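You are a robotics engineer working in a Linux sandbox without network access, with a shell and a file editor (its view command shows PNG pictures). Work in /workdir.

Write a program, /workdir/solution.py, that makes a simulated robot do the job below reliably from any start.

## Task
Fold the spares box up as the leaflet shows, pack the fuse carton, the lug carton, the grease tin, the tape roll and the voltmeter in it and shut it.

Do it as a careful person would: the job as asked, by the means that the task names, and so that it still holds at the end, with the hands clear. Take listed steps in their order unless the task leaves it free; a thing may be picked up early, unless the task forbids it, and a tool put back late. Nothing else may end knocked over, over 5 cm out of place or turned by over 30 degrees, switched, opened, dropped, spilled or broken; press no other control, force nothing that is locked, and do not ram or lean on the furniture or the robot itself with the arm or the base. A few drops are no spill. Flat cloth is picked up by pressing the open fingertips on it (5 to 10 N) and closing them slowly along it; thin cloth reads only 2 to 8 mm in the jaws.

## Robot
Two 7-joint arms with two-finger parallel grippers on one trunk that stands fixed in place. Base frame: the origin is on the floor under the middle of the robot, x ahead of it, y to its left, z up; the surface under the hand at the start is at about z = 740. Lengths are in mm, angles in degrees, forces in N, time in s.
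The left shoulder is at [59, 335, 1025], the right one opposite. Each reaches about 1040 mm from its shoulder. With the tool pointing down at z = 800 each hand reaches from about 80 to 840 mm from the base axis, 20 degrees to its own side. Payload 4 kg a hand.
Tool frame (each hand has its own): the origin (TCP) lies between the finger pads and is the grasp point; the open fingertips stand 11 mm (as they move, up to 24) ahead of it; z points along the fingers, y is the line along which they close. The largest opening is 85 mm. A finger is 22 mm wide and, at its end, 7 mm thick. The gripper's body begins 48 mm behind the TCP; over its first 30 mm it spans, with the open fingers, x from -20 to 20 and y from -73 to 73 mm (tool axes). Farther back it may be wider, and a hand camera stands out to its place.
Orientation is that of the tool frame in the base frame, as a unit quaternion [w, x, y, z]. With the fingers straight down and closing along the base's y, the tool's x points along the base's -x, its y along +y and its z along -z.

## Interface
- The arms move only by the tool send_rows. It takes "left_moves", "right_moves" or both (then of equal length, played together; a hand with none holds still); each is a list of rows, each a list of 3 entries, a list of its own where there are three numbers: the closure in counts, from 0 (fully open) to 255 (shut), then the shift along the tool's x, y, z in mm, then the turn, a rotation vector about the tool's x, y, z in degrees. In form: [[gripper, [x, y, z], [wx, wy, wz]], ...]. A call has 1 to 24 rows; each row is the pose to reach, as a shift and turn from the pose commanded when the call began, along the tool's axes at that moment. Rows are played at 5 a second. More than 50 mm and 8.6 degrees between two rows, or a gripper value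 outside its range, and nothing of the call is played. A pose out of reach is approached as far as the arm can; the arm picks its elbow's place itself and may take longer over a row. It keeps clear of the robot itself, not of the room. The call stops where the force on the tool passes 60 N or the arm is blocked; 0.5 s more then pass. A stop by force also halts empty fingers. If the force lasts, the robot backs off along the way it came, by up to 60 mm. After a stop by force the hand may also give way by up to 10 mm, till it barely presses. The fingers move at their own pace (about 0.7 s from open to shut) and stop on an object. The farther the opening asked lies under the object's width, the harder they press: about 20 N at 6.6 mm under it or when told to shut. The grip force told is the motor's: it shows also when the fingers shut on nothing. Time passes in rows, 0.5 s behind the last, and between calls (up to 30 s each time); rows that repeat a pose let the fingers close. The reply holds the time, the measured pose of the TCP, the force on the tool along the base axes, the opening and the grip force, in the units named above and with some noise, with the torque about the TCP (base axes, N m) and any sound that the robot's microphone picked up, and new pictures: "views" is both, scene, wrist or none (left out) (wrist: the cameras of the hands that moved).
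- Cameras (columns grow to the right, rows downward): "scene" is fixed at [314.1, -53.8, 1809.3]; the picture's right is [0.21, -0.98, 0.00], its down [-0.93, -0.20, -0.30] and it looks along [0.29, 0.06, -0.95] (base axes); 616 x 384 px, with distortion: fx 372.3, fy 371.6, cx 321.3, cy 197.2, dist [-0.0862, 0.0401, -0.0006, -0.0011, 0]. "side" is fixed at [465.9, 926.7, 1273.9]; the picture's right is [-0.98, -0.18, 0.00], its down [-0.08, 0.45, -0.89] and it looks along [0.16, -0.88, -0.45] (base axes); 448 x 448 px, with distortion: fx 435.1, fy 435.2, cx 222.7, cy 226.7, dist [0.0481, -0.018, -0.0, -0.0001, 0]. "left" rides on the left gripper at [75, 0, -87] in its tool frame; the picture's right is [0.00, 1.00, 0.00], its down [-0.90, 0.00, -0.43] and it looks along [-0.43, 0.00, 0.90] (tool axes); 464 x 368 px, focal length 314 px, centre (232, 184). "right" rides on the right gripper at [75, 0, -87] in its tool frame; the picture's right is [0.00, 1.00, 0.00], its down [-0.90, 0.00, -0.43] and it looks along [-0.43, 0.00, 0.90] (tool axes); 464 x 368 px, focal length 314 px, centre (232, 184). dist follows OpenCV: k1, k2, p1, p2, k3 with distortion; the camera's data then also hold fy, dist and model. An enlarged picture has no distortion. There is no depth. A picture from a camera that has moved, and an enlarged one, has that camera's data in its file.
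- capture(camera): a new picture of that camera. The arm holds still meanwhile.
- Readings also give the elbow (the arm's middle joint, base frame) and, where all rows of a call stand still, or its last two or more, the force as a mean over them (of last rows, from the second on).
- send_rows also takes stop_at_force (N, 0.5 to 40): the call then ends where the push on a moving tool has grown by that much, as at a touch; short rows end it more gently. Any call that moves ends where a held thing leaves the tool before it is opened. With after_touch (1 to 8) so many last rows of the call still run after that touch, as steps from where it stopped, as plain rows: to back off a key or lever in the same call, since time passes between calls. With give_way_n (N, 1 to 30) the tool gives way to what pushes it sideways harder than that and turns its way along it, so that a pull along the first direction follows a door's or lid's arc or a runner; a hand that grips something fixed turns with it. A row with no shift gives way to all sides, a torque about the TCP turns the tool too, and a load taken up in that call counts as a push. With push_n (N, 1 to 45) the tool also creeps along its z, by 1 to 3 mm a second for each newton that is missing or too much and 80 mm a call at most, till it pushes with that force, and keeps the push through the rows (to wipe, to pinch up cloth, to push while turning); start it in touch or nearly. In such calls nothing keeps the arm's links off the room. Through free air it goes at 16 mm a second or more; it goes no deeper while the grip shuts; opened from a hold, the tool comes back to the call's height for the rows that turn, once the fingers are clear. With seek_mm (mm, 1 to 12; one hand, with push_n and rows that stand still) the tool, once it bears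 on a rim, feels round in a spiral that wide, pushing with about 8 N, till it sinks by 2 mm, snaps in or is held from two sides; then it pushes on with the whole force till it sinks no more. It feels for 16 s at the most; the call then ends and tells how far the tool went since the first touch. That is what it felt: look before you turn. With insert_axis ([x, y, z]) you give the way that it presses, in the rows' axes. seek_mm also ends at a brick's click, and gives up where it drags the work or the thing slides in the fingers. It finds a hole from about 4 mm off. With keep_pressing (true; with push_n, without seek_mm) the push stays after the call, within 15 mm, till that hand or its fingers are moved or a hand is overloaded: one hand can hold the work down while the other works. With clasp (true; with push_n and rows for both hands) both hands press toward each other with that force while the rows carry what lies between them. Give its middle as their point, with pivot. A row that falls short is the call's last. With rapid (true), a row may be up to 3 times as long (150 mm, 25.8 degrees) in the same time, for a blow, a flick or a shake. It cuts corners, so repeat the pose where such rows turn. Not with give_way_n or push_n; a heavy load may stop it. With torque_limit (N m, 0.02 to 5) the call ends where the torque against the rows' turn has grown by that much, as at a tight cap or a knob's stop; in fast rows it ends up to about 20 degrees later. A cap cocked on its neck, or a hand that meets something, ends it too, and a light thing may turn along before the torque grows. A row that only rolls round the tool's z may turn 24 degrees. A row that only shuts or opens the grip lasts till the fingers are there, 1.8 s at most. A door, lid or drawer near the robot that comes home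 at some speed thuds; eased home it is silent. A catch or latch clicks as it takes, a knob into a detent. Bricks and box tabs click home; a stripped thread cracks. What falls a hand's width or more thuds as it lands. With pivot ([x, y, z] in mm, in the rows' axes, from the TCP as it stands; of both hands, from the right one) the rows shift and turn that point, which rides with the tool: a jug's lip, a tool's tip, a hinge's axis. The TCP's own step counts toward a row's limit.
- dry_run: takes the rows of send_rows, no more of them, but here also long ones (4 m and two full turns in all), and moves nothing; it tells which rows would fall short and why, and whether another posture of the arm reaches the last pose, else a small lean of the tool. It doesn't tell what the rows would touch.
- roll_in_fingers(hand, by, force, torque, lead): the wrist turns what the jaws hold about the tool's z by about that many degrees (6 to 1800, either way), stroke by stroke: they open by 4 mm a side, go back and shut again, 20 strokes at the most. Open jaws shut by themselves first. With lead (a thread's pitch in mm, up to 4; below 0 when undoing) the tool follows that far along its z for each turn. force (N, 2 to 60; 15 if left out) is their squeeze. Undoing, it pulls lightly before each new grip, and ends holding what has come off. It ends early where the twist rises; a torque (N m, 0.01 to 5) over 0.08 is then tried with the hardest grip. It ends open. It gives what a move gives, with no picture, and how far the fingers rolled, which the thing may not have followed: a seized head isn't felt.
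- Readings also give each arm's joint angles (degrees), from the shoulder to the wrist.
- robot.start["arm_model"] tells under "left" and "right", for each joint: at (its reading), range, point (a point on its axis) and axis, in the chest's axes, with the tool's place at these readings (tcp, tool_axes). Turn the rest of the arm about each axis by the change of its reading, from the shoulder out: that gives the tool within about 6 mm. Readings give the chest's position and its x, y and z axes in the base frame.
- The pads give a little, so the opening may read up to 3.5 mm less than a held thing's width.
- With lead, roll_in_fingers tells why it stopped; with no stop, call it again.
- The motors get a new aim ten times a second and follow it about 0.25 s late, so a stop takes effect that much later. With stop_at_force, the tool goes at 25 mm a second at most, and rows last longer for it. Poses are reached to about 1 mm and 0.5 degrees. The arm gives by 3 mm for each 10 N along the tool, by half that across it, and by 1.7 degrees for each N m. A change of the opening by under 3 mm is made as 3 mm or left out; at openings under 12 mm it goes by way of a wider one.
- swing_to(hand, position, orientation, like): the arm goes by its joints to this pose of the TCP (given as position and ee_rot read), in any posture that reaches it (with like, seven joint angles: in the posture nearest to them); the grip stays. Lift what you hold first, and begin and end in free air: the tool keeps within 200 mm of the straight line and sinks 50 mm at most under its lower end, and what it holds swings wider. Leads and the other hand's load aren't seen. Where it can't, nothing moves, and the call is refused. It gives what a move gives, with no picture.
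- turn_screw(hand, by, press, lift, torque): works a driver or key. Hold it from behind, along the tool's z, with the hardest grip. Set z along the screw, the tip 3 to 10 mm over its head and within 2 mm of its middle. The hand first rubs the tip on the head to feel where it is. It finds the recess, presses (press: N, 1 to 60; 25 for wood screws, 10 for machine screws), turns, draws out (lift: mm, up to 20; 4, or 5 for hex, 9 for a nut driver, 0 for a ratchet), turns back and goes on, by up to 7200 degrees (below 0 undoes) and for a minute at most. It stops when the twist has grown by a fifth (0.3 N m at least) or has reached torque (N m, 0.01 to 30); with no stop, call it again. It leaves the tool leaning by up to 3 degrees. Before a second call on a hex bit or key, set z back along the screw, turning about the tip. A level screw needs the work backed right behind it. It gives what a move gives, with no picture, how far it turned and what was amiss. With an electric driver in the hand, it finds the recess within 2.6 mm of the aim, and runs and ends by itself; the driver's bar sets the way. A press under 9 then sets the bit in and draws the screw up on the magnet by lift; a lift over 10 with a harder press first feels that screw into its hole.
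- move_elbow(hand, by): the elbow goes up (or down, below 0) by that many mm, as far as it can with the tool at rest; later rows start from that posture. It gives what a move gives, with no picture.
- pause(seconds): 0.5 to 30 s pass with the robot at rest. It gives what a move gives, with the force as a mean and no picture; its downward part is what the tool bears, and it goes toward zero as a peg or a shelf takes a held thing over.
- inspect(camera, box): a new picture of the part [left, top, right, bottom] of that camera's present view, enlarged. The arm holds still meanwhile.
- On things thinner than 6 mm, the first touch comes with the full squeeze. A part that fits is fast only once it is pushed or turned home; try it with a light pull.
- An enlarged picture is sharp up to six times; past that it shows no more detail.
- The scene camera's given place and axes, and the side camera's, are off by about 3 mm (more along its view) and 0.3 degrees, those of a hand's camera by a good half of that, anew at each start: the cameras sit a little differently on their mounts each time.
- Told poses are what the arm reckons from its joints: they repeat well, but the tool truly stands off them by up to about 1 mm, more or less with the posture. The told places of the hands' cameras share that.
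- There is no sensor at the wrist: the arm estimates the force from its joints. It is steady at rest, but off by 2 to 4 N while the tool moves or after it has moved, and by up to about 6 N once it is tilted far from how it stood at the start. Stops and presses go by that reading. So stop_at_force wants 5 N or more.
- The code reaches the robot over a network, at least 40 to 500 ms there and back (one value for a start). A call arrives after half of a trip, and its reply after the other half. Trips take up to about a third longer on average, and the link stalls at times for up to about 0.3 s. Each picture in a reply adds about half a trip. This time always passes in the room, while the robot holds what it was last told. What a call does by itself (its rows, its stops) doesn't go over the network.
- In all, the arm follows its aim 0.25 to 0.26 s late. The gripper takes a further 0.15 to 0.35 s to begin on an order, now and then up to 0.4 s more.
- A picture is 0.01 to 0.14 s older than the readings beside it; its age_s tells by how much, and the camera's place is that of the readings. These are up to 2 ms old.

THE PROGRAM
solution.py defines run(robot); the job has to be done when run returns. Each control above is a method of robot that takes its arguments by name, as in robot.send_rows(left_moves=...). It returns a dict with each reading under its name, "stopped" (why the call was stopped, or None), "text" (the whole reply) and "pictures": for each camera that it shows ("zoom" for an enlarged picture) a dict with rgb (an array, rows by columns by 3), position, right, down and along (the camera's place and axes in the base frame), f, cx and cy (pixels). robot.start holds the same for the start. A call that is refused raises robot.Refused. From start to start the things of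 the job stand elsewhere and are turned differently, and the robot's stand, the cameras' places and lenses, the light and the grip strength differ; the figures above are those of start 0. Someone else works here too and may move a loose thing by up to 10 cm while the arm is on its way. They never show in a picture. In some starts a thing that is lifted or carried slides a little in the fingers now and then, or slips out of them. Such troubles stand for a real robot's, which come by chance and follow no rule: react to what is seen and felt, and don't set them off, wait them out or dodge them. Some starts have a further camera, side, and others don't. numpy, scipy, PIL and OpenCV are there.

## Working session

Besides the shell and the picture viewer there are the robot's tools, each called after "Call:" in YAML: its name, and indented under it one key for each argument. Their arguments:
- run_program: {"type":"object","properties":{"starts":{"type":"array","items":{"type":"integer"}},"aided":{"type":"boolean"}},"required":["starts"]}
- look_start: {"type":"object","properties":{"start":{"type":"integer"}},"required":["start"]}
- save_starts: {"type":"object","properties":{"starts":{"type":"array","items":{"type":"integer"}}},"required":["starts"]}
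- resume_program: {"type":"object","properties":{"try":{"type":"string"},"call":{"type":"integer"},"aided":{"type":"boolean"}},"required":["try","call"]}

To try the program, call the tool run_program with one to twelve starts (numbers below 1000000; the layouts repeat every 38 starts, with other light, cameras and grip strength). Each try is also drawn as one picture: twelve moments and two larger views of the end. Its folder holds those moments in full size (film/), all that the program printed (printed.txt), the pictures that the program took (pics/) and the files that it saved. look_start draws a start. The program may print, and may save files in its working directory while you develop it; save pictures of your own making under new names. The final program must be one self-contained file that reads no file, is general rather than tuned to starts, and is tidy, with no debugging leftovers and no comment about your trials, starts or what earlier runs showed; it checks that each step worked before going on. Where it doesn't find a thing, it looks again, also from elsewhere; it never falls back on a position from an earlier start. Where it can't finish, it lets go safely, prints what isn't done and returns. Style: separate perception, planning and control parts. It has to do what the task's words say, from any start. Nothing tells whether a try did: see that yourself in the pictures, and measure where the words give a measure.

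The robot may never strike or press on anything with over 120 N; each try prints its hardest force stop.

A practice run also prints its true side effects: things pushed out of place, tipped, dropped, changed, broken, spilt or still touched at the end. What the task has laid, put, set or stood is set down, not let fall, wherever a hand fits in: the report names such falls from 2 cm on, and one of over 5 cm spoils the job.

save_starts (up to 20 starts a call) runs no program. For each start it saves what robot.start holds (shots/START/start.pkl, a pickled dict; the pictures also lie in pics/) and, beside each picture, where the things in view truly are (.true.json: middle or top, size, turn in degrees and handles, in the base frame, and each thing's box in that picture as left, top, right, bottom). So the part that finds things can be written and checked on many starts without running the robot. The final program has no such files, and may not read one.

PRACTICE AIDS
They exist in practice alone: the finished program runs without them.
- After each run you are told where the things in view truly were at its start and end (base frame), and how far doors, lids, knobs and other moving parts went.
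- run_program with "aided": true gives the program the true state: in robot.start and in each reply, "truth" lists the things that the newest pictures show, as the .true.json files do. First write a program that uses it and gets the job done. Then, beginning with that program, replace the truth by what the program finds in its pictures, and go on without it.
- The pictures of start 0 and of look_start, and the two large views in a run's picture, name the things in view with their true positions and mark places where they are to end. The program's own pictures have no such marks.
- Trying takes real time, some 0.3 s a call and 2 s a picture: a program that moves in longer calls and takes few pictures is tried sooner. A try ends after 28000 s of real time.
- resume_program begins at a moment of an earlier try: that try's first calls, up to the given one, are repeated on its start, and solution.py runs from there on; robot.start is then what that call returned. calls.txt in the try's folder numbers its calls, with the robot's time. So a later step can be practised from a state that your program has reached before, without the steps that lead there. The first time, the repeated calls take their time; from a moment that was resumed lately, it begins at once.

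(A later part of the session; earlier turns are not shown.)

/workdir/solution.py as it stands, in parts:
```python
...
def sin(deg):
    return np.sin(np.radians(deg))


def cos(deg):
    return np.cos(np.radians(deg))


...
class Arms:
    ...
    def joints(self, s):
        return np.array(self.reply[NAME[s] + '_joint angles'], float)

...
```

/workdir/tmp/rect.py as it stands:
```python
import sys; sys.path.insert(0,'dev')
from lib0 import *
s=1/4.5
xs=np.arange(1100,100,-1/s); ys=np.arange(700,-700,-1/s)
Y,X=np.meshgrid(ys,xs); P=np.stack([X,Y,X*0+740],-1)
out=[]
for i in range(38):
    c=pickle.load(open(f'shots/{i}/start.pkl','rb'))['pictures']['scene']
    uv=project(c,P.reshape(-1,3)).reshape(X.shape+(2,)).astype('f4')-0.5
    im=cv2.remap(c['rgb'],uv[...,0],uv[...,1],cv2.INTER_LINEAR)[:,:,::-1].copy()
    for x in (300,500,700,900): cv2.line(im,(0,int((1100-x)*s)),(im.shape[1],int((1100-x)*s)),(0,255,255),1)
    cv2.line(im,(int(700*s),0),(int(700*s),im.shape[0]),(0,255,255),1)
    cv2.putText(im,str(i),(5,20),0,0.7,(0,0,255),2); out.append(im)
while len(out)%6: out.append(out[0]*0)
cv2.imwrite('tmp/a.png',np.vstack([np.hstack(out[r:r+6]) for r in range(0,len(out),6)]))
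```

```bash
cd /workdir; cat dev/lib0.py | head -80; ls runs/028_start4 runs/026_start4; cat shots/4/pics/*scene*.true.json | head -c 3500
```

```text
import numpy as np, cv2, json, pickle
from scipy.spatial.transform import Rotation as Rot
np.set_printoptions(precision=1, suppress=True, linewidth=200)

def unit(v):
    v = np.asarray(v, float); return v / np.linalg.norm(v)
def rot(axis, deg):
    return Rot.from_rotvec(unit(axis) * np.radians(deg)).as_matrix()
def quat2R(q):
    return Rot.from_quat([q[1], q[2], q[3], q[0]]).as_matrix()
def R2quat(R):
    q = Rot.from_matrix(R).as_quat(); return [q[3], q[0], q[1], q[2]]
def frame(z, x):
    z = unit(z); x = np.asarray(x, float); x = unit(x - z * (x @ z))
    return np.column_stack([x, np.cross(z, x), z])
DOWN = frame([0, 0, -1], [-1, 0, 0])

class Rig:
    def __init__(s, robot):
        s.r = robot; s.last = robot.start; s.n = 0
        s.cmd = {}; s.grip = {}
        for h in ('left', 'right'):
            s.sync(h)
            s.grip[h] = 0 if s.last[h + '_opening'] > 80 else 255 if s.last[h + '_opening'] < 5 else int((85 - s.last[h + '_opening']) * 2.7)
        s.truth = {}
        s.note(robot.start)
    def note(s, r):
        s.last = r
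        for t in r.get('truth') or []: s.truth[t['name']] = t
    def pose(s, h):
        return np.array(s.last[h + '_position'], float), quat2R(s.last[h + '_ee_rot'])
    def sync(s, h):
        s.cmd[h] = s.pose(h)
    def force(s, h): return np.array(s.last[h + '_contact_force'])
    def dense(s, ways, mm, deg):
        """ways: {hand: [(p,R,grip)]} equal lengths"""
        cur = {h: (*s.cmd[h], s.grip[h]) for h in ways}
        out = {h: [] for h in ways}
        for i in range(len(next(iter(ways.values())))):
            n = 1; seg = {}
            for h in ways:
                p, R, g = ways[h][i]; p0, R0, g0 = cur[h]
                p = p0 if p is None else np.asarray(p, float); R = R0 if R is None else R; g = g0 if g is None else g
                w = Rot.from_matrix(R0.T @ R).as_rotvec()
                n = max(n, int(np.ceil(np.linalg.norm(p - p0) / mm - 1e-6)), int(np.ceil(np.degrees(np.linalg.norm(w)) / deg - 1e-6)))
                seg[h] = (p0, R0, p, w, g); cur[h] = (p, R, g)
            for h in ways:
                p0, R0, p, w, g = seg[h]
                for k in range(1, n + 1):
                    out[h].append((p0 + (p - p0) * k / n, R0 @ Rot.from_rotvec(w * k / n).as_matrix(), g))
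        return out
    def go(s, left=None, right=None, mm=40, deg=8, views=None, log=True, **kw):
        ways = {h: w for h, w in (('left', left), ('right', right)) if w}
        rows = s.dense(ways, mm, deg)
        N = len(next(iter(rows.values())))
        for a in range(0, N, 24):
            args = {}
            for h in rows:
                p0, R0 = s.cmd[h]
                args[h + '_moves'] = [[int(g), [float(v) for v in R0.T @ (p - p0)], [float(v) for v in np.degrees(Rot.from_matrix(R0.T @ R).as_rotvec())]] for p, R, g in rows[h][a:a + 24]]
            if views and a + 24 >= N: args['views'] = views
            r = s.r.send_rows(**args, **kw); s.n += 1
            s.note(r)
            for h in rows:
                p, R, g = rows[h][a:a + 24][-1]
                s.cmd[h] = (p, R); s.grip[h] = g
                if r['stopped'] or 'push_n' in kw or 'out of reach' in r['text']: s.sync(h)
            if 'out of reach' in r['text']: print('   !!', [l for l in r['text'].split('\n') if 'out of reach' in l])
            if log: s.show(rows)
            if r['stopped']: break
        return r
    def show(s, hs):
        r = s.last
        for h in hs:
            p, R = s.pose(h)
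            print(f"#{s.n} t={r['time_s']:.1f} {h[0]} p={p} err={p - s.cmd[h][0]} {np.degrees(Rot.from_matrix(s.cmd[h][1].T @ R).magnitude()):.1f} F={s.force(h)} op={r[h + '_opening']} {(r['stopped'] or '')[:60]} {s.ang()} {[(k,v) for k,v in r.items() if 'sound' in k or 'heard' in k] or ''}")
        
    def pic(s, cam, name=None, box=None):
        r = s.r.capture(camera=cam) if box is None else s.r.inspect(camera=cam, box=[int(b) for b in box]); s.n += 1
        for t in r.get('truth') or []: s.truth[t['name']] = t
runs/026_start4:
aims.pkl
all.png
calls.txt
film
film.png
pics
printed.txt
q.pkl
solution.py

runs/028_start4:
aims.pkl
all.png
calls.txt
film
film.png
pics
printed.txt
q.pkl
solution.py
{"time_s": 0.0, "things": [{"name": "spares box", "centre": [493.0, 21.0, 741.0], "size": [203.0, 148.0, 3.0], "yaw": -90.0, "tilt": 0, "foot_top_z": [740.0, 743.0], "box": [291, 170, 387, 239]}, {"name": "fuse carton", "centre": [525.0, 308.0, 749.0], "size": [66.0, 40.0, 18.0], "yaw": -176.0, "tilt": 0, "foot_top_z": [740.0, 758.0], "box": [199, 182, 221, 214]}, {"name": "spares box inside", "top": [495.0, 21.0, 743.0], "size": [176.0, 111.0], "yaw": -90.0}, {"name": "lug carton", "centre": [421.0, 280.0, 750.0], "size": [70.0, 38.0, 20.0], "yaw": -108.0, "tilt": 0, "foot_top_z": [740.0, 760.0], "box": [204, 230, 241, 256]}, {"name": "grease tin", "centre": [612.0, 256.0, 749.0], "size": [48.0, 48.0, 19.0], "yaw": -145.0, "tilt": 0, "foot_top_z": [740.0, 759.0], "box": [222, 150, 243, 172]}, {"name": "tape roll", "centre": [348.0, -203.0, 749.0], "size": [52.0, 52.0, 19.0], "yaw": 59.0, "tilt": 0, "foot_top_z": [740.0, 759.0], "box": [434, 246, 460, 272]}, {"name": "voltmeter", "centre": [588.0, -239.0, 750.0], "size": [58.0, 36.0, 20.0], "yaw": 173.0, "tilt": 0, "foot_top_z":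 [740.0, 760.0], "box": [438, 144, 455, 170]}, {"name": "spares box right side", "centre": [493.0, -103.0, 741.0], "moves": "turns", "axis": [-1.0, 0.0, 0.0], "pivot": [493.0, -80.0, 741.0], "now": 0.0, "shut_open": [90.0, 0.0], "box": [379, 170, 406, 232]}, {"name": "spares box right back ear", "centre": [589.0, -103.0, 741.0], "handles": [[608.0, -99.0, 741.0]], "moves": "turns", "axis": [0.0, -1.0, 0.0], "pivot": [564.0, -104.0, 741.0], "now": 0.0, "shut_open": [90.0, 0.0], "box": [379, 150, 398, 172]}, {"name": "spares box right front ear", "centre": [394.0, -102.0, 741.0], "handles": [[372.0, -98.0, 741.0]], "moves": "turns", "axis": [0.0, 1.0, 0.0], "pivot": [423.0, -103.0, 741.0], "now": -0.0, "shut_open": [90.0, 0.0], "box": [388, 230, 408, 258]}, {"name": "spares box back wall", "centre": [590.0, 21.0, 741.0], "moves": "turns", "axis": [0.0, -1.0, 0.0], "pivot": [568.0, 21.0, 741.0], "now": -0.0, "shut_open": [90.0, 0.0], "box": [290, 152, 379, 176]}, {"name": "spares box right lid wing", "centre": [684.0, -93.0, 741.0], "handles": [[695.0, -105.0, 741.0]], "moves": "turns", "axis": [-1.0, 0.0, 0.0], "pivot": [682.0, -76.0, 741.0], "now": 0.0, "shut_open": [90.0, 0.0], "box": [369, 103, 386, 150]}, {"name": "spares box front wall", "centre": [397.0, 22.0, 741.0], "moves": "turns", "axis": [0.0, 1.0, 0.0], "pivot": [419.0, 22.0, 741.0], "now": -0.0, "shut_open": [90.0, 0.0], "box": [294, 233, 390, 260]}, {"name": "spares box lid", "centre": [682.0, 21.0, 741.0], "moves": "turns", "axis": [0.0, -1.0, 0.0], "pivot": [613.0, 21.0, 741.0], "now": 0.0, "shut_open": [90.0, 0.0], "box": [288, 100, 375, 158]}, {"name": "spares box wall top", "centre": [371.0, 22.0, 741.0], "moves": "turns", "axis": [0.0, 1.0, 0.0], "pivot": [374.0, 22.0, 741.0], "now": -0.0, "shut_open":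 [90.0, 0.0], "box": [297, 253, 388, 262]}, {"name": "spares box inner wall", "centre": [345.0, 22.0, 741.0], "handles": [[331.0, 22.0, 741.0]], "moves": "turns", "axis": [0.0, 1.0, 0.0], "pivot": [368.0, 22.0, 741.0], "now": 0.0, "shut_open": [90.0, 0.0], "box": [297, 256, 389, 283]}]}
```

```bash
cd /workdir; python tmp/rect.py; ls -la tmp/a.png
```

```text
-rw-r--r-- 1 agent agent 3742988 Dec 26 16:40 tmp/a.png
```

View /workdir/tmp/a.png

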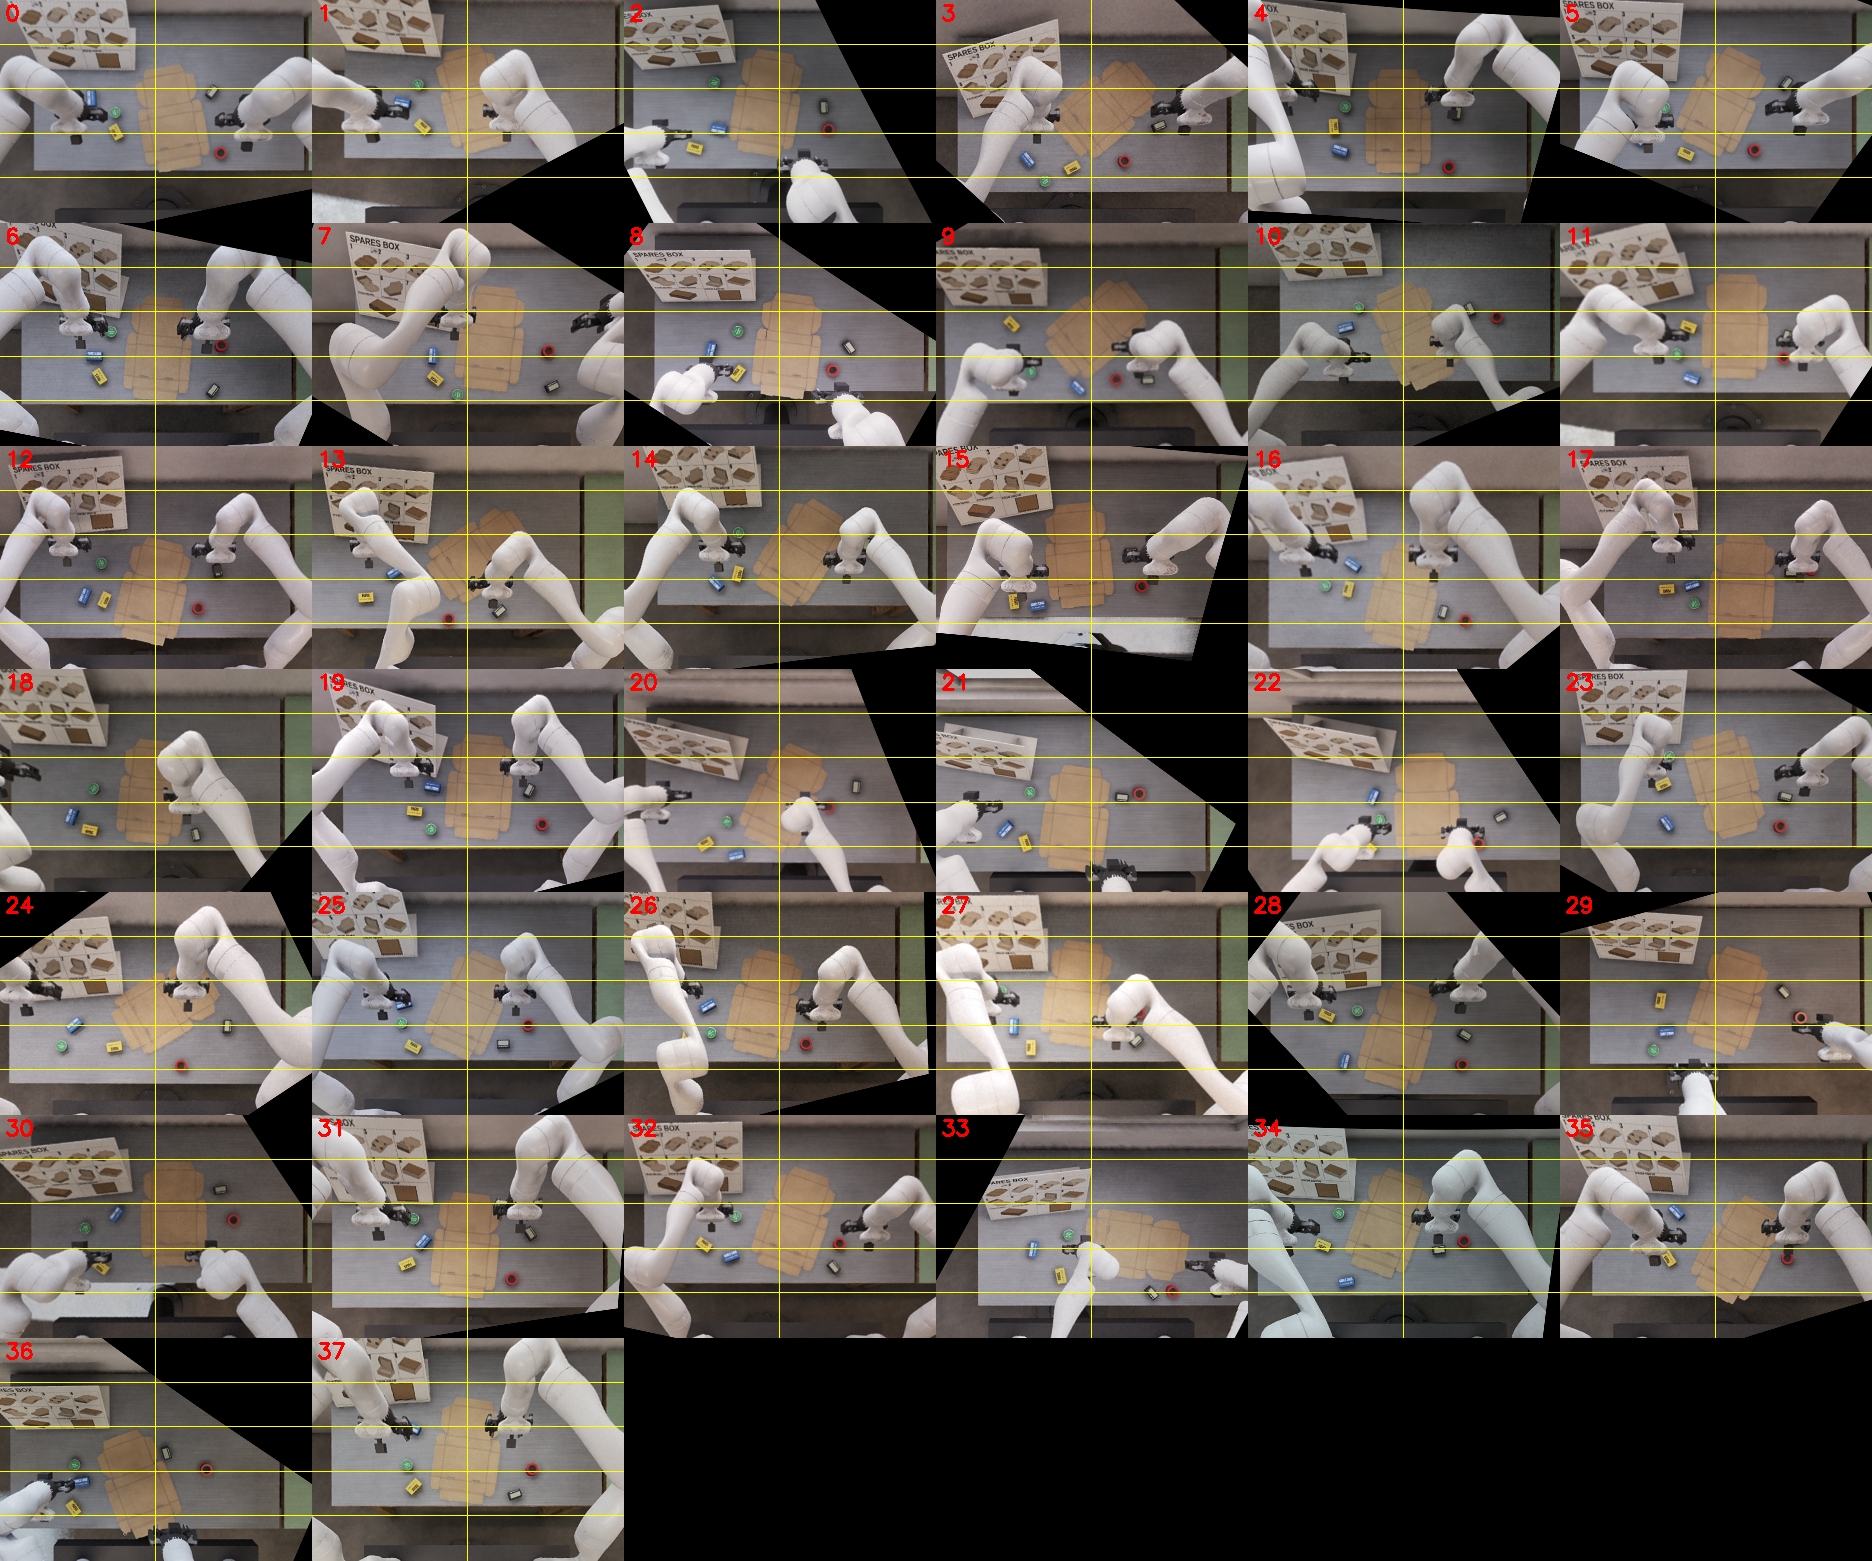

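```bash
cd /workdir; ls runs/*/q.pkl; python - <<'E'
import pickle,numpy as np,glob
np.set_printoptions(precision=0,suppress=True,linewidth=200)
for i in range(38):
    s=pickle.load(open(f'shots/{i}/start.pkl','rb'))
    print(i,np.array(s['left_position']),np.array(s['left_joint angles']),np.array(s['right_position']),np.array(s['right_joint angles']), list(s['pictures']), np.array(s['chest position']))
E
```

```text
runs/026_start4/q.pkl
runs/027_start4/q.pkl
runs/028_start4/q.pkl
0 [ 500.  212. 1037.] [-11.  26. -40.  81.  17.  79. 150.] [ 477. -261. 1071.] [-34.  32. -75.  82.  31.  89. 142.] ['scene', 'right', 'left', 'side'] [  -0.   -0. 1025.]
1 [ 509.  192. 1051.] [-13.  30. -52.  76.  24.  84. 143.] [ 514. -174. 1034.] [ -8.  31. -45.  77.  22.  81. 143.] ['scene', 'right', 'left', 'side'] [   0.   -0. 1025.]
2 [532. 364. 986.] [  34.   36.   65.   87.  -33.   78. -146.] [ 455.  -66. 1073.] [ 24.  24. -16.  72.   6.  85. 141.] ['scene', 'right', 'left', 'side'] [   0.    0. 1025.]
3 [ 481.  254. 1031.] [-28.  28. -59.  87.  24.  79. 147.] [ 508. -194. 1016.] [-14.  32. -51.  82.  24.  78. 142.] ['scene', 'right', 'left', 'side'] [   0.    0. 1025.]
4 [ 515.  358. 1038.] [  22.   23.   38.   83.  -14.   78. -163.] [ 530. -121.  981.] [  4.  35. -34.  76.  20.  75. 141.] ['scene', 'right', 'left', 'side'] [   0.   -0. 1025.]
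5 [ 466.  279. 1047.] [-37.  28. -69.  88.  27.  82. 146.] [ 520. -159. 1006.] [ -2.  32. -38.  78.  20.  76. 144.] ['scene', 'right', 'left', 'side'] [  -0.    0. 1025.]
6 [ 484.  247. 1004.] [-29.  33. -65.  90.  30.  77. 140.] [ 445. -117. 1065.] [  6.  21. -34.  80.  12.  82. 140.] ['scene', 'right', 'left', 'side'] [  -0.    0. 1025.]
7 [534. 101. 991.] [  9.  36. -31.  72.  18.  77. 141.] [ 523. -374.  979.] [  36.   39.   73.   90.  -38.   80. -140.] ['scene', 'right', 'left', 'side'] [   0.    0. 1025.]
8 [492. 230. 985.] [-14.  27. -41.  90.  18.  70. 150.] [ 429. -165. 1070.] [ -8.  18. -44.  86.  13.  81. 143.] ['scene', 'right', 'left', 'side'] [  -0.    0. 1025.]
9 [ 484.  247. 1071.] [-20.  23. -47.  81.  17.  83. 154.] [ 530. -121. 1030.] [  3.  34. -39.  70.  20.  83. 141.] ['scene', 'right', 'left', 'side'] [   0.   -0. 1025.]
10 [ 438.  140. 1046.] [ -4.  22. -44.  86.  15.  78. 139.] [ 502. -207.  994.] [-15.  31. -49.  86.  24.  74. 143.] ['scene', 'right', 'left', 'side'] [  -0.   -0. 1025.]
11 [532. 116. 993.] [  6.  34. -32.  74.  18.  76. 142.] [ 510. -312.  999.] [-33.  32. -57.  87.  28.  76. 153.] ['scene', 'right', 'left', 'side'] [  -0.   -0. 1025.]
12 [540. 319. 994.] [-33.  40. -64.  82.  36.  80. 149.] [ 511. -186. 1012.] [-11.  32. -48.  81.  24.  78. 142.] ['scene', 'right', 'left', 'side'] [  -0.   -0. 1025.]
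13 [ 522.  394. 1013.] [  27.   30.   57.   85.  -26.   79. -149.] [ 376.  -13. 1063.] [ 44.  19.  -1.  80.   0.  81. 135.] ['scene', 'right', 'left', 'side'] [  -0.    0. 1025.]
14 [ 513.  180. 1040.] [ -7.  29. -42.  76.  19.  81. 146.] [ 490. -237.  992.] [-24.  32. -58.  90.  28.  74. 142.] ['scene', 'right', 'left', 'side'] [  -0.    0. 1025.]
15 [ 477.  260. 1025.] [-25.  25. -51.  89.  20.  76. 152.] [ 529. -124.  998.] [  4.  34. -35.  74.  19.  77. 141.] ['scene', 'right', 'left', 'side'] [   0.   -0. 1025.]
16 [478. 260. 999.] [-12.  21. -30.  93.  11.  69. 160.] [ 443. -123. 1058.] [  3.  22. -37.  82.  13.  81. 140.] ['scene', 'right', 'left', 'side'] [   0.   -0. 1025.]
17 [ 528.  127. 1029.] [  0.  35. -43.  71.  23.  83. 139.] [ 455. -298. 1057.] [-45.  35. -86.  89.  35.  88. 139.] ['scene', 'right', 'left', 'side'] [   0.   -0. 1025.]
18 [ 514.  394. 1037.] [  33.   32.   69.   84.  -30.   85. -144.] [ 434. -152. 1058.] [ -6.  20. -44.  86.  14.  80. 141.] ['scene', 'right', 'left', 'side'] [  -0.   -0. 1025.]
19 [514. 174. 979.] [ -6.  32. -42.  84.  22.  72. 142.] [ 501. -210. 1016.] [-18.  31. -53.  84.  25.  78. 143.] ['scene', 'right', 'left', 'side'] [  -0.   -0. 1025.]
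20 [562. 356. 983.] [  22.   33.   43.   81.  -23.   75. -158.] [ 526. -133.  994.] [  0.  35. -40.  76.  22.  77. 140.] ['scene', 'right', 'left', 'side'] [  -0.   -0. 1025.]
21 [ 562.  386. 1016.] [  25.   36.   57.   76.  -30.   84. -150.] [ 375.  -22. 1058.] [ 42.  18.  -3.  82.   1.  80. 135.] ['scene', 'right', 'left', 'side'] [  -0.   -0. 1025.]
22 [457.  52. 986.] [ 23.  28. -19.  82.  10.  71. 137.] [ 464. -283. 1057.] [-41.  35. -82.  87.  34.  88. 139.] ['scene', 'right', 'left', 'side'] [   0.   -0. 1025.]
23 [551. 298. 980.] [-24.  36. -48.  81.  27.  75. 155.] [ 507. -198. 1033.] [-14.  30. -50.  80.  23.  81. 144.] ['scene', 'right', 'left', 'side'] [  -0.   -0. 1025.]
24 [ 507.  363. 1031.] [-40.  31. -60.  83.  27.  81. 160.] [ 534. -104.  995.] [  8.  35. -31.  72.  18.  78. 141.] ['scene', 'right', 'left', 'side'] [  -0.   -0. 1025.]
25 [ 488.  238. 1032.] [ -5.  21. -25.  86.   9.  76. 160.] [ 507. -195. 1023.] [-15.  32. -53.  81.  25.  80. 142.] ['scene', 'right', 'left', 'side'] [   0.   -0. 1025.]
26 [ 510.  365. 1048.] [  20.   22.   37.   83.  -13.   80. -163.] [ 450.  -94. 1051.] [ 15.  22. -24.  80.   9.  80. 141.] ['scene', 'right', 'left', 'side'] [   0.    0. 1025.]
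27 [532. 333. 991.] [  29.   29.   47.   86.  -22.   74. -160.] [457. -52. 986.] [ 21.  28. -22.  82.  11.  71. 136.] ['scene', 'right', 'left', 'side'] [  -0.    0. 1025.]
28 [ 521.  349. 1003.] [-43.  47. -82.  84.  46.  88. 142.] [ 535.  -91. 1024.] [ 12.  35. -28.  66.  16.  82. 142.] ['scene', 'right', 'left', 'side'] [   0.    0. 1025.]
29 [ 441.  130. 1068.] [ -2.  22. -44.  82.  15.  82. 138.] [ 556. -289.  980.] [-28.  42. -62.  80.  37.  80. 146.] ['scene', 'right', 'left', 'side'] [   0.    0. 1025.]
30 [ 511.  185. 1036.] [ -5.  28. -38.  78.  17.  80. 148.] [ 510. -187. 1004.] [-13.  33. -52.  82.  26.  77. 140.] ['scene', 'right', 'left', 'side'] [  -0.   -0. 1025.]
31 [ 488.  238. 1041.] [-14.  23. -39.  84.  14.  78. 155.] [ 519. -160. 1014.] [ -4.  32. -41.  78.  20.  78. 143.] ['scene', 'right', 'left', 'side'] [  -0.   -0. 1025.]
32 [562. 276. 978.] [-20.  37. -46.  78.  27.  76. 153.] [ 485. -246. 1028.] [-32.  37. -76.  86.  36.  84. 135.] ['scene', 'right', 'left', 'side'] [  -0.   -0. 1025.]
33 [536.  88. 995.] [ 12.  36. -28.  70.  17.  78. 141.] [ 484. -341. 1014.] [  43.   27.   68.   93.  -26.   77. -151.] ['scene', 'right', 'left', 'side'] [  -0.   -0. 1025.]
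34 [ 494.  346. 1050.] [  40.   26.   65.   86.  -23.   83. -154.] [ 537.  -83. 1014.] [ 11.  36. -32.  67.  18.  82. 140.] ['scene', 'right', 'left', 'side'] [   0.    0. 1025.]
35 [ 441.  132. 1081.] [  7.  19. -29.  80.   9.  84. 144.] [ 485. -245. 1027.] [-24.  27. -54.  87.  22.  78. 148.] ['scene', 'right', 'left', 'side'] [   0.   -0. 1025.]
36 [514. 359. 993.] [  36.   32.   64.   90.  -29.   77. -148.] [ 375.  -30. 1044.] [ 39.  18.  -6.  85.   2.  77. 135.] ['scene', 'right', 'left', 'side'] [  -0.   -0. 1025.]
37 [ 490.  235. 1063.] [-27.  32. -67.  80.  29.  87. 141.] [ 527. -133. 1012.] [  2.  34. -38.  74.  20.  79. 142.] ['scene', 'right', 'left', 'side'] [   0.    0. 1025.]
```

```bash
cd /workdir; python - <<'E'
import pickle,numpy as np,glob
np.set_printoptions(precision=0,suppress=True,linewidth=200)
for f in sorted(glob.glob('runs/*/q.pkl'))[:5]:
    Q=pickle.load(open(f,'rb')); print(f,len(Q))
    for t,d in Q[::2]:
        print(f'{t:.0f}',*[f"{d[s][0]} z{d[s][1][:,2]*100} q{d[s][2]} |" for s in (-1,1)])
E
```

```text
runs/026_start4/q.pkl 27
211 [727. 131. 972.] z[  0. -47. -88.] q[ 11.  58.  26.  34. -50.  92. -88.] | [428. -10. 776.] z[   0.   -0. -100.] q[  22.   48.  -30.   96. -148.  -44.   22.] |
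226 [727. 131. 972.] z[  0. -47. -88.] q[ 11.  58.  26.  34. -50.  92. -88.] | [ 500. -130.  964.] z[   0.   -0. -100.] q[-14.  54. -84.  84.  54.  88. -68.] |
234 [700. 161. 767.] z[  0. -57. -82.] q[-17.  73. -44.  58.   9.  56.  87.] | [700.   1. 755.] z[ -0.  67. -74.] q[ -10.  101. -106.   54.   76.   68.   53.] |
242 [700.  94. 770.] z[  0. -57. -82.] q[-12.  73. -45.  57.  10.  54.  81.] | [700.   1. 755.] z[ -0.  67. -74.] q[ -10.  101. -106.   54.   75.   68.   53.] |
247 [700. 175. 797.] z[  0. -57. -82.] q[-19.  71. -46.  58.   9.  59.  86.] | [688.   1. 821.] z[ -0.  67. -74.] q[ -11.   97. -108.   58.   76.   72.   47.] |
253 [699.  39. 755.] z[  1. -67. -74.] q[-10.  77. -48.  57.   6.  49.  83.] | [ 701. -121.  767.] z[ -1.  57. -82.] q[ -19.   98. -105.   56.   77.   78.   57.] |
261 [699.  39. 755.] z[  1. -67. -74.] q[-10.  77. -48.  57.   6.  49.  83.] | [700. -55. 770.] z[ -1.  57. -82.] q[ -12.   97. -104.   54.   77.   75.   53.] |
265 [686.  39. 821.] z[  1. -67. -74.] q[-11.  71. -49.  62.   5.  50.  80.] | [ 702. -136.  797.] z[ -1.  57. -82.] q[ -20.   96. -107.   56.   76.   81.   57.] |
276 [585. 115. 892.] z[  1. -77. -64.] q[-33.  62. -58.  88.  -2.  42.  88.] | [422.  -8. 795.] z[ 76.  27. -59.] q[  52.   51.  -12.  140.  -41.  -69. -101.] |
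280 [499. 113. 857.] z[  1. -77. -64.] q[-38.  62. -60. 107.  -1.  28.  90.] | [422.  -8. 795.] z[ 76.  27. -59.] q[  53.   52.  -12.  140.  -42.  -69. -102.] |
288 [587.  47. 777.] z[  1. -34. -94.] q[  2.  56. -31.  82.  10.  39.  63.] | [431. -12. 850.] z[ 17.   0. -98.] q[  19.   40.  -40.  102. -135.  -48.    9.] |
293 [587.  47. 777.] z[  1. -34. -94.] q[  2.  56. -31.  82.  10.  40.  63.] | [436. -12. 821.] z[ 71.   1. -71.] q[ 60.  41.  -6. 126. -76. -46. -71.] |
300 [587.  47. 777.] z[  1. -34. -94.] q[  2.  56. -31.  82.  10.  40.  63.] | [422. -12. 794.] z[ 17.   0. -98.] q[  24.   43.  -34.  106. -129.  -40.    1.] |
313 [597.  77. 857.] z[  1. -34. -94.] q[ -2.  50. -34.  79.   8.  50.  65.] | [424. -12. 878.] z[ 17.   0. -98.] q[  18.   37.  -42.  101. -138.  -51.   11.] |
runs/027_start4/q.pkl 7
280 [501. 113. 853.] z[  1. -77. -64.] q[-39.  62. -60. 107.   1.  28.  89.] | [422.  -8. 795.] z[ 76.  27. -59.] q[  53.   52.  -12.  140.  -42.  -70. -101.] |
286 [586.  54. 778.] z[  0. -42. -91.] q[ -4.  58. -36.  84.  10.  37.  68.] | [433.   6. 856.] z[ 24.   0. -97.] q[  24.   39.  -37.  101. -132.  -48.    3.] |
291 [586.  54. 778.] z[  0. -42. -91.] q[ -4.  58. -36.  84.  10.  38.  68.] | [449.   6. 815.] z[ 47.   0. -88.] q[  40.   39.  -21.  111. -107.  -37.  -27.] |
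296 [586.  55. 777.] z[ -0. -42. -91.] q[ -4.  58. -36.  84.  10.  37.  68.] | [466.   7. 810.] z[   0.   -0. -100.] q[  15.   53.  -45.   86. -138.  -58.   18.] |
runs/028_start4/q.pkl 6
297 [586.  55. 777.] z[ -0. -42. -91.] q[ -4.  58. -36.  84.  10.  37.  68.] | [466.   7. 805.] z[   0.   -0. -100.] q[  15.   54.  -45.   86. -138.  -58.   18.] |
303 [593.  86. 857.] z[ -0. -42. -91.] q[ -9.  51. -39.  82.   8.  47.  69.] | [466.   7. 895.] z[   0.   -0. -100.] q[  14.   47.  -50.   81. -143.  -69.   22.] |
346 [593.  86. 857.] z[ -0. -42. -91.] q[ -9.  51. -39.  82.   8.  47.  69.] | [466.   7. 895.] z[   0.   -0. -100.] q[  14.   47.  -50.   81. -143.  -69.   22.] |
```

```bash
cd /workdir; head -c 1500 runs/026_start4/solution.py; echo; tail -20 runs/026_start4/solution.py; cat runs/026_start4/calls.txt | tail -48 | cut -c1-150; cat runs/026_start4/printed.txt | cut -c1-220
```

```text
RESUME = 92
AIMS = {-1: ([724.775811079664, 131.07952888174708, 959.8588453914028], [[-2.7922304901850806e-16, 0.9999999999999989, -1.5792678484775385e-17], [0.8829475928589253, 2.0496410429726272e-16, -0.46947156278588953], [-0.46947156278589025, 1.4503138864148768e-16, -0.8829475928589251]], 45), 1: ([428.3, -10.000000000000014, 775.6], [[2.222327106175596e-16, -0.9999999999999999, 8.29550346303072e-18], [-0.9999999999999993, -2.2185649923250284e-16, -2.0964278805388733e-20], [-2.0964278805390596e-20, 8.295503463030722e-18, -0.9999999999999999]], 255)}
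import numpy as np
import cv2
from scipy.spatial.transform import Rotation

LEFT, RIGHT = -1, 1
NAME = {LEFT: 'left', RIGHT: 'right'}
TABLE = 740.0
UP = np.array([0.0, 0.0, 1.0])
OPEN, SHUT = 0, 255


def vec(*v):
    return np.array(v, float)


def unit(v):
    v = np.asarray(v, float)
    return v / np.linalg.norm(v)


def sin(deg):
    return np.sin(np.radians(deg))


def cos(deg):
    return np.cos(np.radians(deg))


def turn(axis, deg):
    return Rotation.from_rotvec(unit(axis) * np.radians(deg)).as_matrix()


def rotvec(R):
    return np.degrees(Rotation.from_matrix(R).as_rotvec())


def frame(z, x):
    z = unit(z)
    x = unit(np.asarray(x, float) - z * np.dot(x, z))
    return np.column_stack([x, np.cross(z, x), z])


def span(a, b, step):
    return np.linspace(a, b, 1 + max(1, int(np.ceil(abs(b - a) / step))))


class Pose:
    def __init__(self, p, R, grip=None):
        self.p, self.R, self.grip = np.asarray(p, 
    snap(arms, 'side', [0, 40, 90], 220)
    W.go({B: [fork(l, 45, 27, -24) for l in (69, 72, 75, 77)]})
    snap(arms, 'side', [0, 40, 90], 220)
    W.go({B: [fork(77, 45 - 35 * t, 27 + 43 * t, -24) for t in span(0.2, 1, 0.2)] + [fork(l, 10, 70, -24) for l in (80, 84, 88, 90, 92)]})
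    arms.wait(3)
    W.go({B: [fork(80, 10, 70, -24).shifted(0, 0, 60)], A: [stop.shifted(0, 10, 0), stop.shifted(-30, 10, 80)]})
    snap(arms, 'side', [0, 40, 90], 220)
    arms.wait(10)

def run(robot):
    arms, B = begin(robot); W = Work(arms, B); D['joints'] = 1
    W.go({RIGHT: [W.aim(RIGHT).gripping(counts(40))]})
    W.go({RIGHT: [W.aim(RIGHT).shifted(0, 0, 100), placed([150, 0, 200], scoop(RIGHT, 0)[0], [0, 0, 23.6])][:1] + approach(W, RIGHT, placed([150, 0, 200], scoop(RIGHT, 0)[0], [0, 0, 23.6]), 150)})
    arms.unflip(RIGHT)
    fold_wing(W, LEFT)
    W.box = truebox()
    fold_wing(W, RIGHT)
    snap(arms, 'side', [0, 80, 60], 260)
    W.box = truebox()
    close_lid(W)
82 188.7 s send_rows
83 188.9 s inspect
84 190.6 s send_rows
85 194.2 s send_rows
86 194.4 s inspect
87 197.3 s pause
88 199.3 s send_rows
89 201.1 s send_rows
90 202.6 s send_rows
91 202.9 s inspect
92 208.8 s pause
93 209.0 s capture
94 211.0 s send_rows
95 214.6 s send_rows
96 226.4 s swing_to
97 232.6 s send_rows
98 234.5 s send_rows
99 237.7 s send_rows
100 242.4 s pause
101 245.3 s send_rows
102 247.3 s send_rows
103 250.8 s send_rows
104 252.7 s send_rows
105 255.9 s send_rows
106 260.6 s pause
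107 262.8 s send_rows
108 264.9 s send_rows
109 265.2 s capture
110 265.6 s inspect
111 272.7 s send_rows
112 275.6 s send_rows
113 275.9 s inspect
114 278.0 s send_rows
115 278.2 s inspect
116 280.0 s send_rows
117 280.2 s inspect
118 285.3 s send_rows
119 287.7 s send_rows
120 287.9 s inspect
121 290.8 s send_rows
122 291.0 s inspect
123 292.7 s send_rows
124 293.0 s inspect
125 296.5 s send_rows
126 300.3 s pause
127 301.6 s send_rows
128 301.9 s inspect
129 312.8 s pause
resync -1
#94 211s R(30,-72,13) F(2,1,1) op40 j-148,-44,22 bw=15 B499,20,741/-90/0 
#95 215s R(150,-0,201) F(-0,-2,0) j-123,-92,110 lf=58 l=2 B499,20,741/-90/0 
#96 226s R(149,0,199) F(1,-1,1) j54,88,-68 lf=58 l=2 B499,20,741/-90/0 
#97 233s L(-128,201,8) F(-1,0,-2) j8,56,87 R(3,183,73) F(2,-1,-0) j74,72,46 l=2 lf=58 bw=15 B499,19,741/-90/0 
#98 234s R(3,201,10) F(4,-5,17) j76,68,53 llw=35 lf=58 rlw=2 bw=14 B502,16,759/-89/14 
#99 238s L(-63,202,14) F(-2,0,2) j10,54,81 llw=169 lf=58 rlw=2 bw=14 B502,16,759/-89/14 
#100 242s llw=170 lf=58 rlw=2 bw=14 B502,16,759/-89/14 
#101 245s L(-128,201,18) F(-3,2,-1) j10,57,86 llw=99 lf=58 rlw=2 bw=14 B502,16,759/-89/14 
#102 247s L(-142,202,38) F(-1,1,-2) j9,59,86 R(3,188,63) F(1,0,1) j76,72,47 llw=99 lf=58 rlw=2 bw=14 B499,16,741/-89/0 
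#103 251s R(127,200,8) F(1,-0,0) j77,78,57 L(-4,183,73) F(-1,0,-1) j5,50,79 rlw=2 lf=58 llw=99 bw=14 B498,18,741/-88/0 
#104 253s L(-3,202,10) F(-2,-7,19) j6,49,83 rlw=32 lf=58 llw=99 bw=14 B501,19,760/-89/14 
#105 256s R(62,201,14) F(5,-1,6) j77,75,53 rlw=167 lf=58 llw=99 bw=14 B501,19,760/-89/14 
#106 261s rlw=168 lf=58 llw=99 bw=14 B501,19,760/-89/14 
#107 263s R(127,199,18) F(1,-0,2) j76,78,56 rlw=98 lf=58 llw=99 bw=14 B501,19,759/-89/14 
#108 265s R(142,200,38) F(2,-0,-2) j76,81,57 L(-5,189,63) F(0,3,-1) j5,50,80 rlw=98 lf=58 llw=99 bw=14 B498,19,741/-89/0 
#111 273s L(-77,230,11) F(-0,0,-2) j3,58,94 R(20,-56,53) F(4,-4,24) j-41,-69,-101 llw=99 lf=58 B498,18,741/-89/0 
#112 276s L(-77,89,137) F(-1,2,-2) j-2,42,88 llw=99 l=11 lf=58 B498,18,742/-89/0 
#114 278s L(-77,35,128) F(-1,4,-1) j-2,35,89 llw=99 l=32 lf=58 B498,18,742/-89/0 
#116 280s L(-77,6,104) F(1,6,5) j-1,28,90 llw=99 lf=56 l=55 rlw=98 B498,18,741/-89/0 
#118 285s R(30,-63,87) F(0,-0,2) op60 j-135,-48,9 lf=52 llw=99 l=64 rlw=98 B494,20,741/-87/0 
#119 288s L(-19,90,14) F(-1,1,-0) j10,39,63 lf=52 bw=90 l=64 rlw=98 B493,20,741/-88/0 
#121 291s R(29,-37,90) F(1,-2,8) op39 j-80,-44,-65 lf=108 bw=87 l=62 rlw=98 B494,20,741/-88/0 
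#123 293s R(29,-45,71) F(1,-2,11) op43 j-76,-46,-71 lf=97 bw=85 l=74 rlw=98 B494,20,741/-88/0 
#125 296s R(29,-70,37) F(3,2,12) op72 j-129,-40,1 bw=90 lf=19 l=87 rlw=97 B495,21,741/-88/0 
#126 300s bw=91 lf=13 l=88 rlw=97 B495,21,741/-88/0 
#127 302s R(29,-70,114) F(1,-0,-0) op70 j-138,-51,11 L(-49,100,94) F(-0,4,-0) j8,50,65 lf=34 l=61 rlw=97 llw=98 bw=79 B476,19,741/-92/0 
#129 313s lf=34 l=61 rlw=97 llw=98 bw=79 B476,19,741/-92/0 
```

```bash
mkdir -p /workdir/d3; cd /workdir; cat > d3/mock.py <<'E'
"""Kinematic stand-in for the robot: differential IK, no contacts."""
import numpy as np, pickle
from scipy.spatial.transform import Rotation as Rot
def rodr(a, t):
    x, y, z = a; c, s = np.cos(t), np.sin(t); C = 1 - c
    return np.array([[c + x * x * C, x * y * C - z * s, x * z * C + y * s], [y * x * C + z * s, c + y * y * C, y * z * C - x * s], [z * x * C - y * s, z * y * C + x * s, c + z * z * C]])
class Chain:
    def __init__(s, start, hand):
        m = start['arm_model'][hand]
        s.at = np.array(m['at']); s.P = np.array(m['point']) + start['chest position']; s.A = np.array([a / np.linalg.norm(a) for a in np.array(m['axis'])])
        s.tcp = np.array(m['tcp']) + start['chest position']; s.T = np.array(m['tool_axes']).T
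        s.lo, s.hi = np.array(m['range']).T
    def fk(s, q):
        R = np.eye(3); t = np.zeros(3); P = np.empty((7, 3)); A = np.empty((7, 3)); d = np.radians(q - s.at)
        for j in range(7):
            P[j] = R @ s.P[j] + t; A[j] = R @ s.A[j]
            R = R @ rodr(s.A[j], d[j]); t = P[j] - R @ s.P[j]
        return R @ s.tcp + t, R @ s.T, P, A
    def step(s, q, p, R, iters=4):
        for i in range(iters):
            p1, R1, P, A = s.fk(q)
            e = np.r_[(p - p1) / 300, Rot.from_matrix(R @ R1.T).as_rotvec()]
            if np.abs(e).max() < 1e-4: break
            J = np.vstack([np.cross(A, p1 - P).T / 300, A.T])
            dq = J.T @ np.linalg.solve(J @ J.T + 1e-4 * np.eye(6), e)
            dq *= min(1, 0.3 / max(1e-9, np.abs(dq).max()))
            q = np.clip(q + np.degrees(dq), s.lo, s.hi)
        return q
class Refused(Exception): pass
class Mock:
    Refused = Refused
    def __init__(s, n=4, q=None):
        s.start = pickle.load(open(f'/workdir/shots/{n}/start.pkl', 'rb'))
        s.c = {h: Chain(s.start, h) for h in ('left', 'right')}
        s.q = {h: np.array(s.start[h + '_joint angles'], float) for h in s.c}
        if q: s.q.update(q)
        s.cmd = {h: s.c[h].fk(s.q[h])[:2] for h in s.c}; s.g = {h: 0 for h in s.c}; s.t = 0; s.trace = []
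        s.start = {**s.start, **s.reply()}
    def reply(s, text=''):
        r = dict(time_s=s.t, stopped=None, text=text, pictures={})
        for h in s.c:
            p, R, P, A = s.c[h].fk(s.q[h]); x, y, z, w = Rot.from_matrix(R).as_quat()
            r.update({h + '_position': p.tolist(), h + '_ee_rot': [w, x, y, z], h + '_contact_force': [0, 0, 0], h + '_opening': 85 - s.g[h] / 3, h + '_joint angles': s.q[h].tolist(), h + '_elbow': P[3].tolist(), h + '_finger_force': 0})
        return r
    def send_rows(s, left_moves=None, right_moves=None, **kw):
        rows = {h: m for h, m in (('left', left_moves), ('right', right_moves)) if m}
        n = len(next(iter(rows.values()))); assert n <= 24 and all(len(m) == n for m in rows.values())
        base = dict(s.cmd); text = ''; k = 3 if kw.get('rapid') else 1
        for i in range(n):
            for h, m in rows.items():
                g, d, w = m[i]; p0, R0 = base[h]; pa, Ra = s.cmd[h]
                p, R = p0 + R0 @ d, R0 @ Rot.from_rotvec(np.radians(w)).as_matrix()
                v = Rot.from_matrix(Ra.T @ R).as_rotvec()
                roll = np.hypot(v[0], v[1]) < 1e-3 and np.linalg.norm(p - pa) < 0.1
                assert np.linalg.norm(p - pa) <= 50 * k and np.degrees(np.linalg.norm(v)) <= max(24 if roll else 0, 8.6 * k), (h, i, p - pa, np.degrees(v))
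                for t in ((0.5, 1) if k == 1 else np.arange(1, 7) / 6):
                    s.q[h] = s.c[h].step(s.q[h], pa + (p - pa) * t, Ra @ Rot.from_rotvec(v * t).as_matrix())
                s.cmd[h] = p, R; s.g[h] = g
                p1, R1, _, _ = s.c[h].fk(s.q[h])
                if np.linalg.norm(p1 - p) > 2 or Rot.from_matrix(R1.T @ R).magnitude() > 0.02: text = f'{h} row {i} out of reach {s.q[h].round()}'
            s.t += 0.2
            s.trace.append((s.t, {h: (s.q[h].copy(), s.cmd[h], s.g[h]) for h in s.c}))
        s.t += 0.9
        return s.reply(text)
    def pause(s, seconds): s.t += seconds + 0.3; return s.reply()
    def swing_to(s, hand, position, orientation, like):
        w, x, y, z = orientation; R = Rot.from_quat([x, y, z, w]).as_matrix()
        s.q[hand] = s.c[hand].step(np.array(like, float), np.array(position), R, 50); s.cmd[hand] = np.array(position), R; s.t += 6
        return s.reply()
E
cat > tmp/t1.py <<'E'
import sys,pickle,numpy as np; sys.path.insert(0,'d3')
from mock import *
import os; os.chdir('tmp')
src=open('../runs/026_start4/solution.py').read()
G={}; exec(src,G)
Q=pickle.load(open('../runs/026_start4/q.pkl','rb'))
m=Mock(4,{'left':Q[2][1][-1][2],'right':Q[2][1][1][2]})
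G['snap']=lambda *a,**k:None
out=[]
G['LOG']=lambda arms,ways: out.append({s:arms.joints(s) for s in (-1,1)})
arms=G['Arms'](m); W=G['Work'](arms,G['box_frame'](499,20,-90))
G['fold_wing'](W,-1); G['fold_wing'](W,1); G['close_lid'](W)
np.set_printoptions(precision=0,suppress=True,linewidth=200)
print(len(out),len(Q))
for o,(t,d) in zip(out,Q[3:]): print(f'{t:.0f}',*[f"{d[s][2]} {o[s]-d[s][2]} |" for s in (-1,1)])
E
python tmp/t1.py
```

```text
Traceback (most recent call last):
  File "/workdir/tmp/t1.py", line 12, in <module>
    G['fold_wing'](W,-1); G['fold_wing'](W,1); G['close_lid'](W)
                                               ~~~~~~~~~~~~~~^^^
  File "<string>", line 483, in close_lid
  File "<string>", line 253, in go
RuntimeError: move failed
```

```bash
cd /workdir; sed -i "s/^G\['fold_wing'\](W,-1).*/try: G['fold_wing'](W,-1); G['fold_wing'](W,1); G['close_lid'](W)\nexcept Exception as e: print(e, arms.reply['text'])/" tmp/t1.py; python tmp/t1.py
```

```text
move failed right row 21 out of reach [  27.  122. -109.  145.  175.  117. -175.]
13 27
233 [-17.  73. -44.  58.   8.  56.  87.] [ 16.  -8.  43.   2. -48.   6.  25.] | [ -11.   96. -107.   59.   74.   72.   46.] [-0. -0.  0.  1. -0. -0. -0.] |
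234 [-17.  73. -44.  58.   9.  56.  87.] [ 16.  -8.  43.   2. -48.   6.  25.] | [ -10.  101. -106.   54.   76.   68.   53.] [ 0.  1.  1.  0.  0. -0.  0.] |
238 [-12.  73. -45.  57.  10.  54.  81.] [ 16.  -8.  43.   2. -50.   5.  26.] | [ -10.  101. -106.   54.   75.   68.   53.] [ 0.  1.  1.  0.  0. -0. -0.] |
242 [-12.  73. -45.  57.  10.  54.  81.] [ 16.  -8.  43.   2. -50.   5.  26.] | [ -10.  101. -106.   54.   75.   68.   53.] [ 0.  1.  1.  0.  0. -0. -0.] |
245 [-18.  73. -46.  58.  10.  57.  86.] [ 16.  -8.  44.   2. -49.   6.  26.] | [ -10.  101. -106.   54.   75.   68.   53.] [ 0.  1.  0.  0.  0. -0. -0.] |
247 [-19.  71. -46.  58.   9.  59.  86.] [ 16.  -8.  45.   2. -48.   6.  25.] | [ -11.   97. -108.   58.   76.   72.   47.] [-0. -1.  1.  0. -2. -1.  0.] |
251 [-12.  69. -49.  63.   5.  50.  79.] [ 17.  -9.  44.   0. -49.   9.  28.] | [ -19.   98. -106.   56.   77.   78.   57.] [-1. -0.  1.  2. -1. -1. -2.] |
253 [-10.  77. -48.  57.   6.  49.  83.] [ 15.  -7.  42.   1. -51.   8.  27.] | [ -19.   98. -105.   56.   77.   78.   57.] [-1. -0.  1.  2. -1. -1. -2.] |
256 [-10.  77. -48.  57.   6.  49.  83.] [ 15.  -7.  42.   0. -51.   8.  27.] | [ -12.   97. -104.   54.   77.   75.   53.] [-1.  0.  1.  1.  0. -1. -2.] |
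261 [-10.  77. -48.  57.   6.  49.  83.] [ 15.  -7.  42.   0. -51.   8.  27.] | [ -12.   97. -104.   54.   77.   75.   53.] [-1.  0.  1.  1.  0. -1. -2.] |
263 [-10.  77. -48.  57.   6.  49.  83.] [ 15.  -7.  42.   0. -51.   8.  27.] | [ -19.   97. -105.   56.   76.   78.   56.] [-1. -0.  0.  2.  0. -1. -2.] |
265 [-11.  71. -49.  62.   5.  50.  80.] [ 17.  -9.  43.   0. -49.  10.  27.] | [ -20.   96. -107.   56.   76.   81.   57.] [-1. -0.  2.  2. -1. -2. -2.] |
273 [-18.  83. -52.  50.   3.  58.  94.] [ 14.  -8.  45.  -1. -50.  10.  21.] | [  52.   51.  -12.  140.  -41.  -69. -101.] [-25.  70. -97.   5. 216. 186. -74.] |
```

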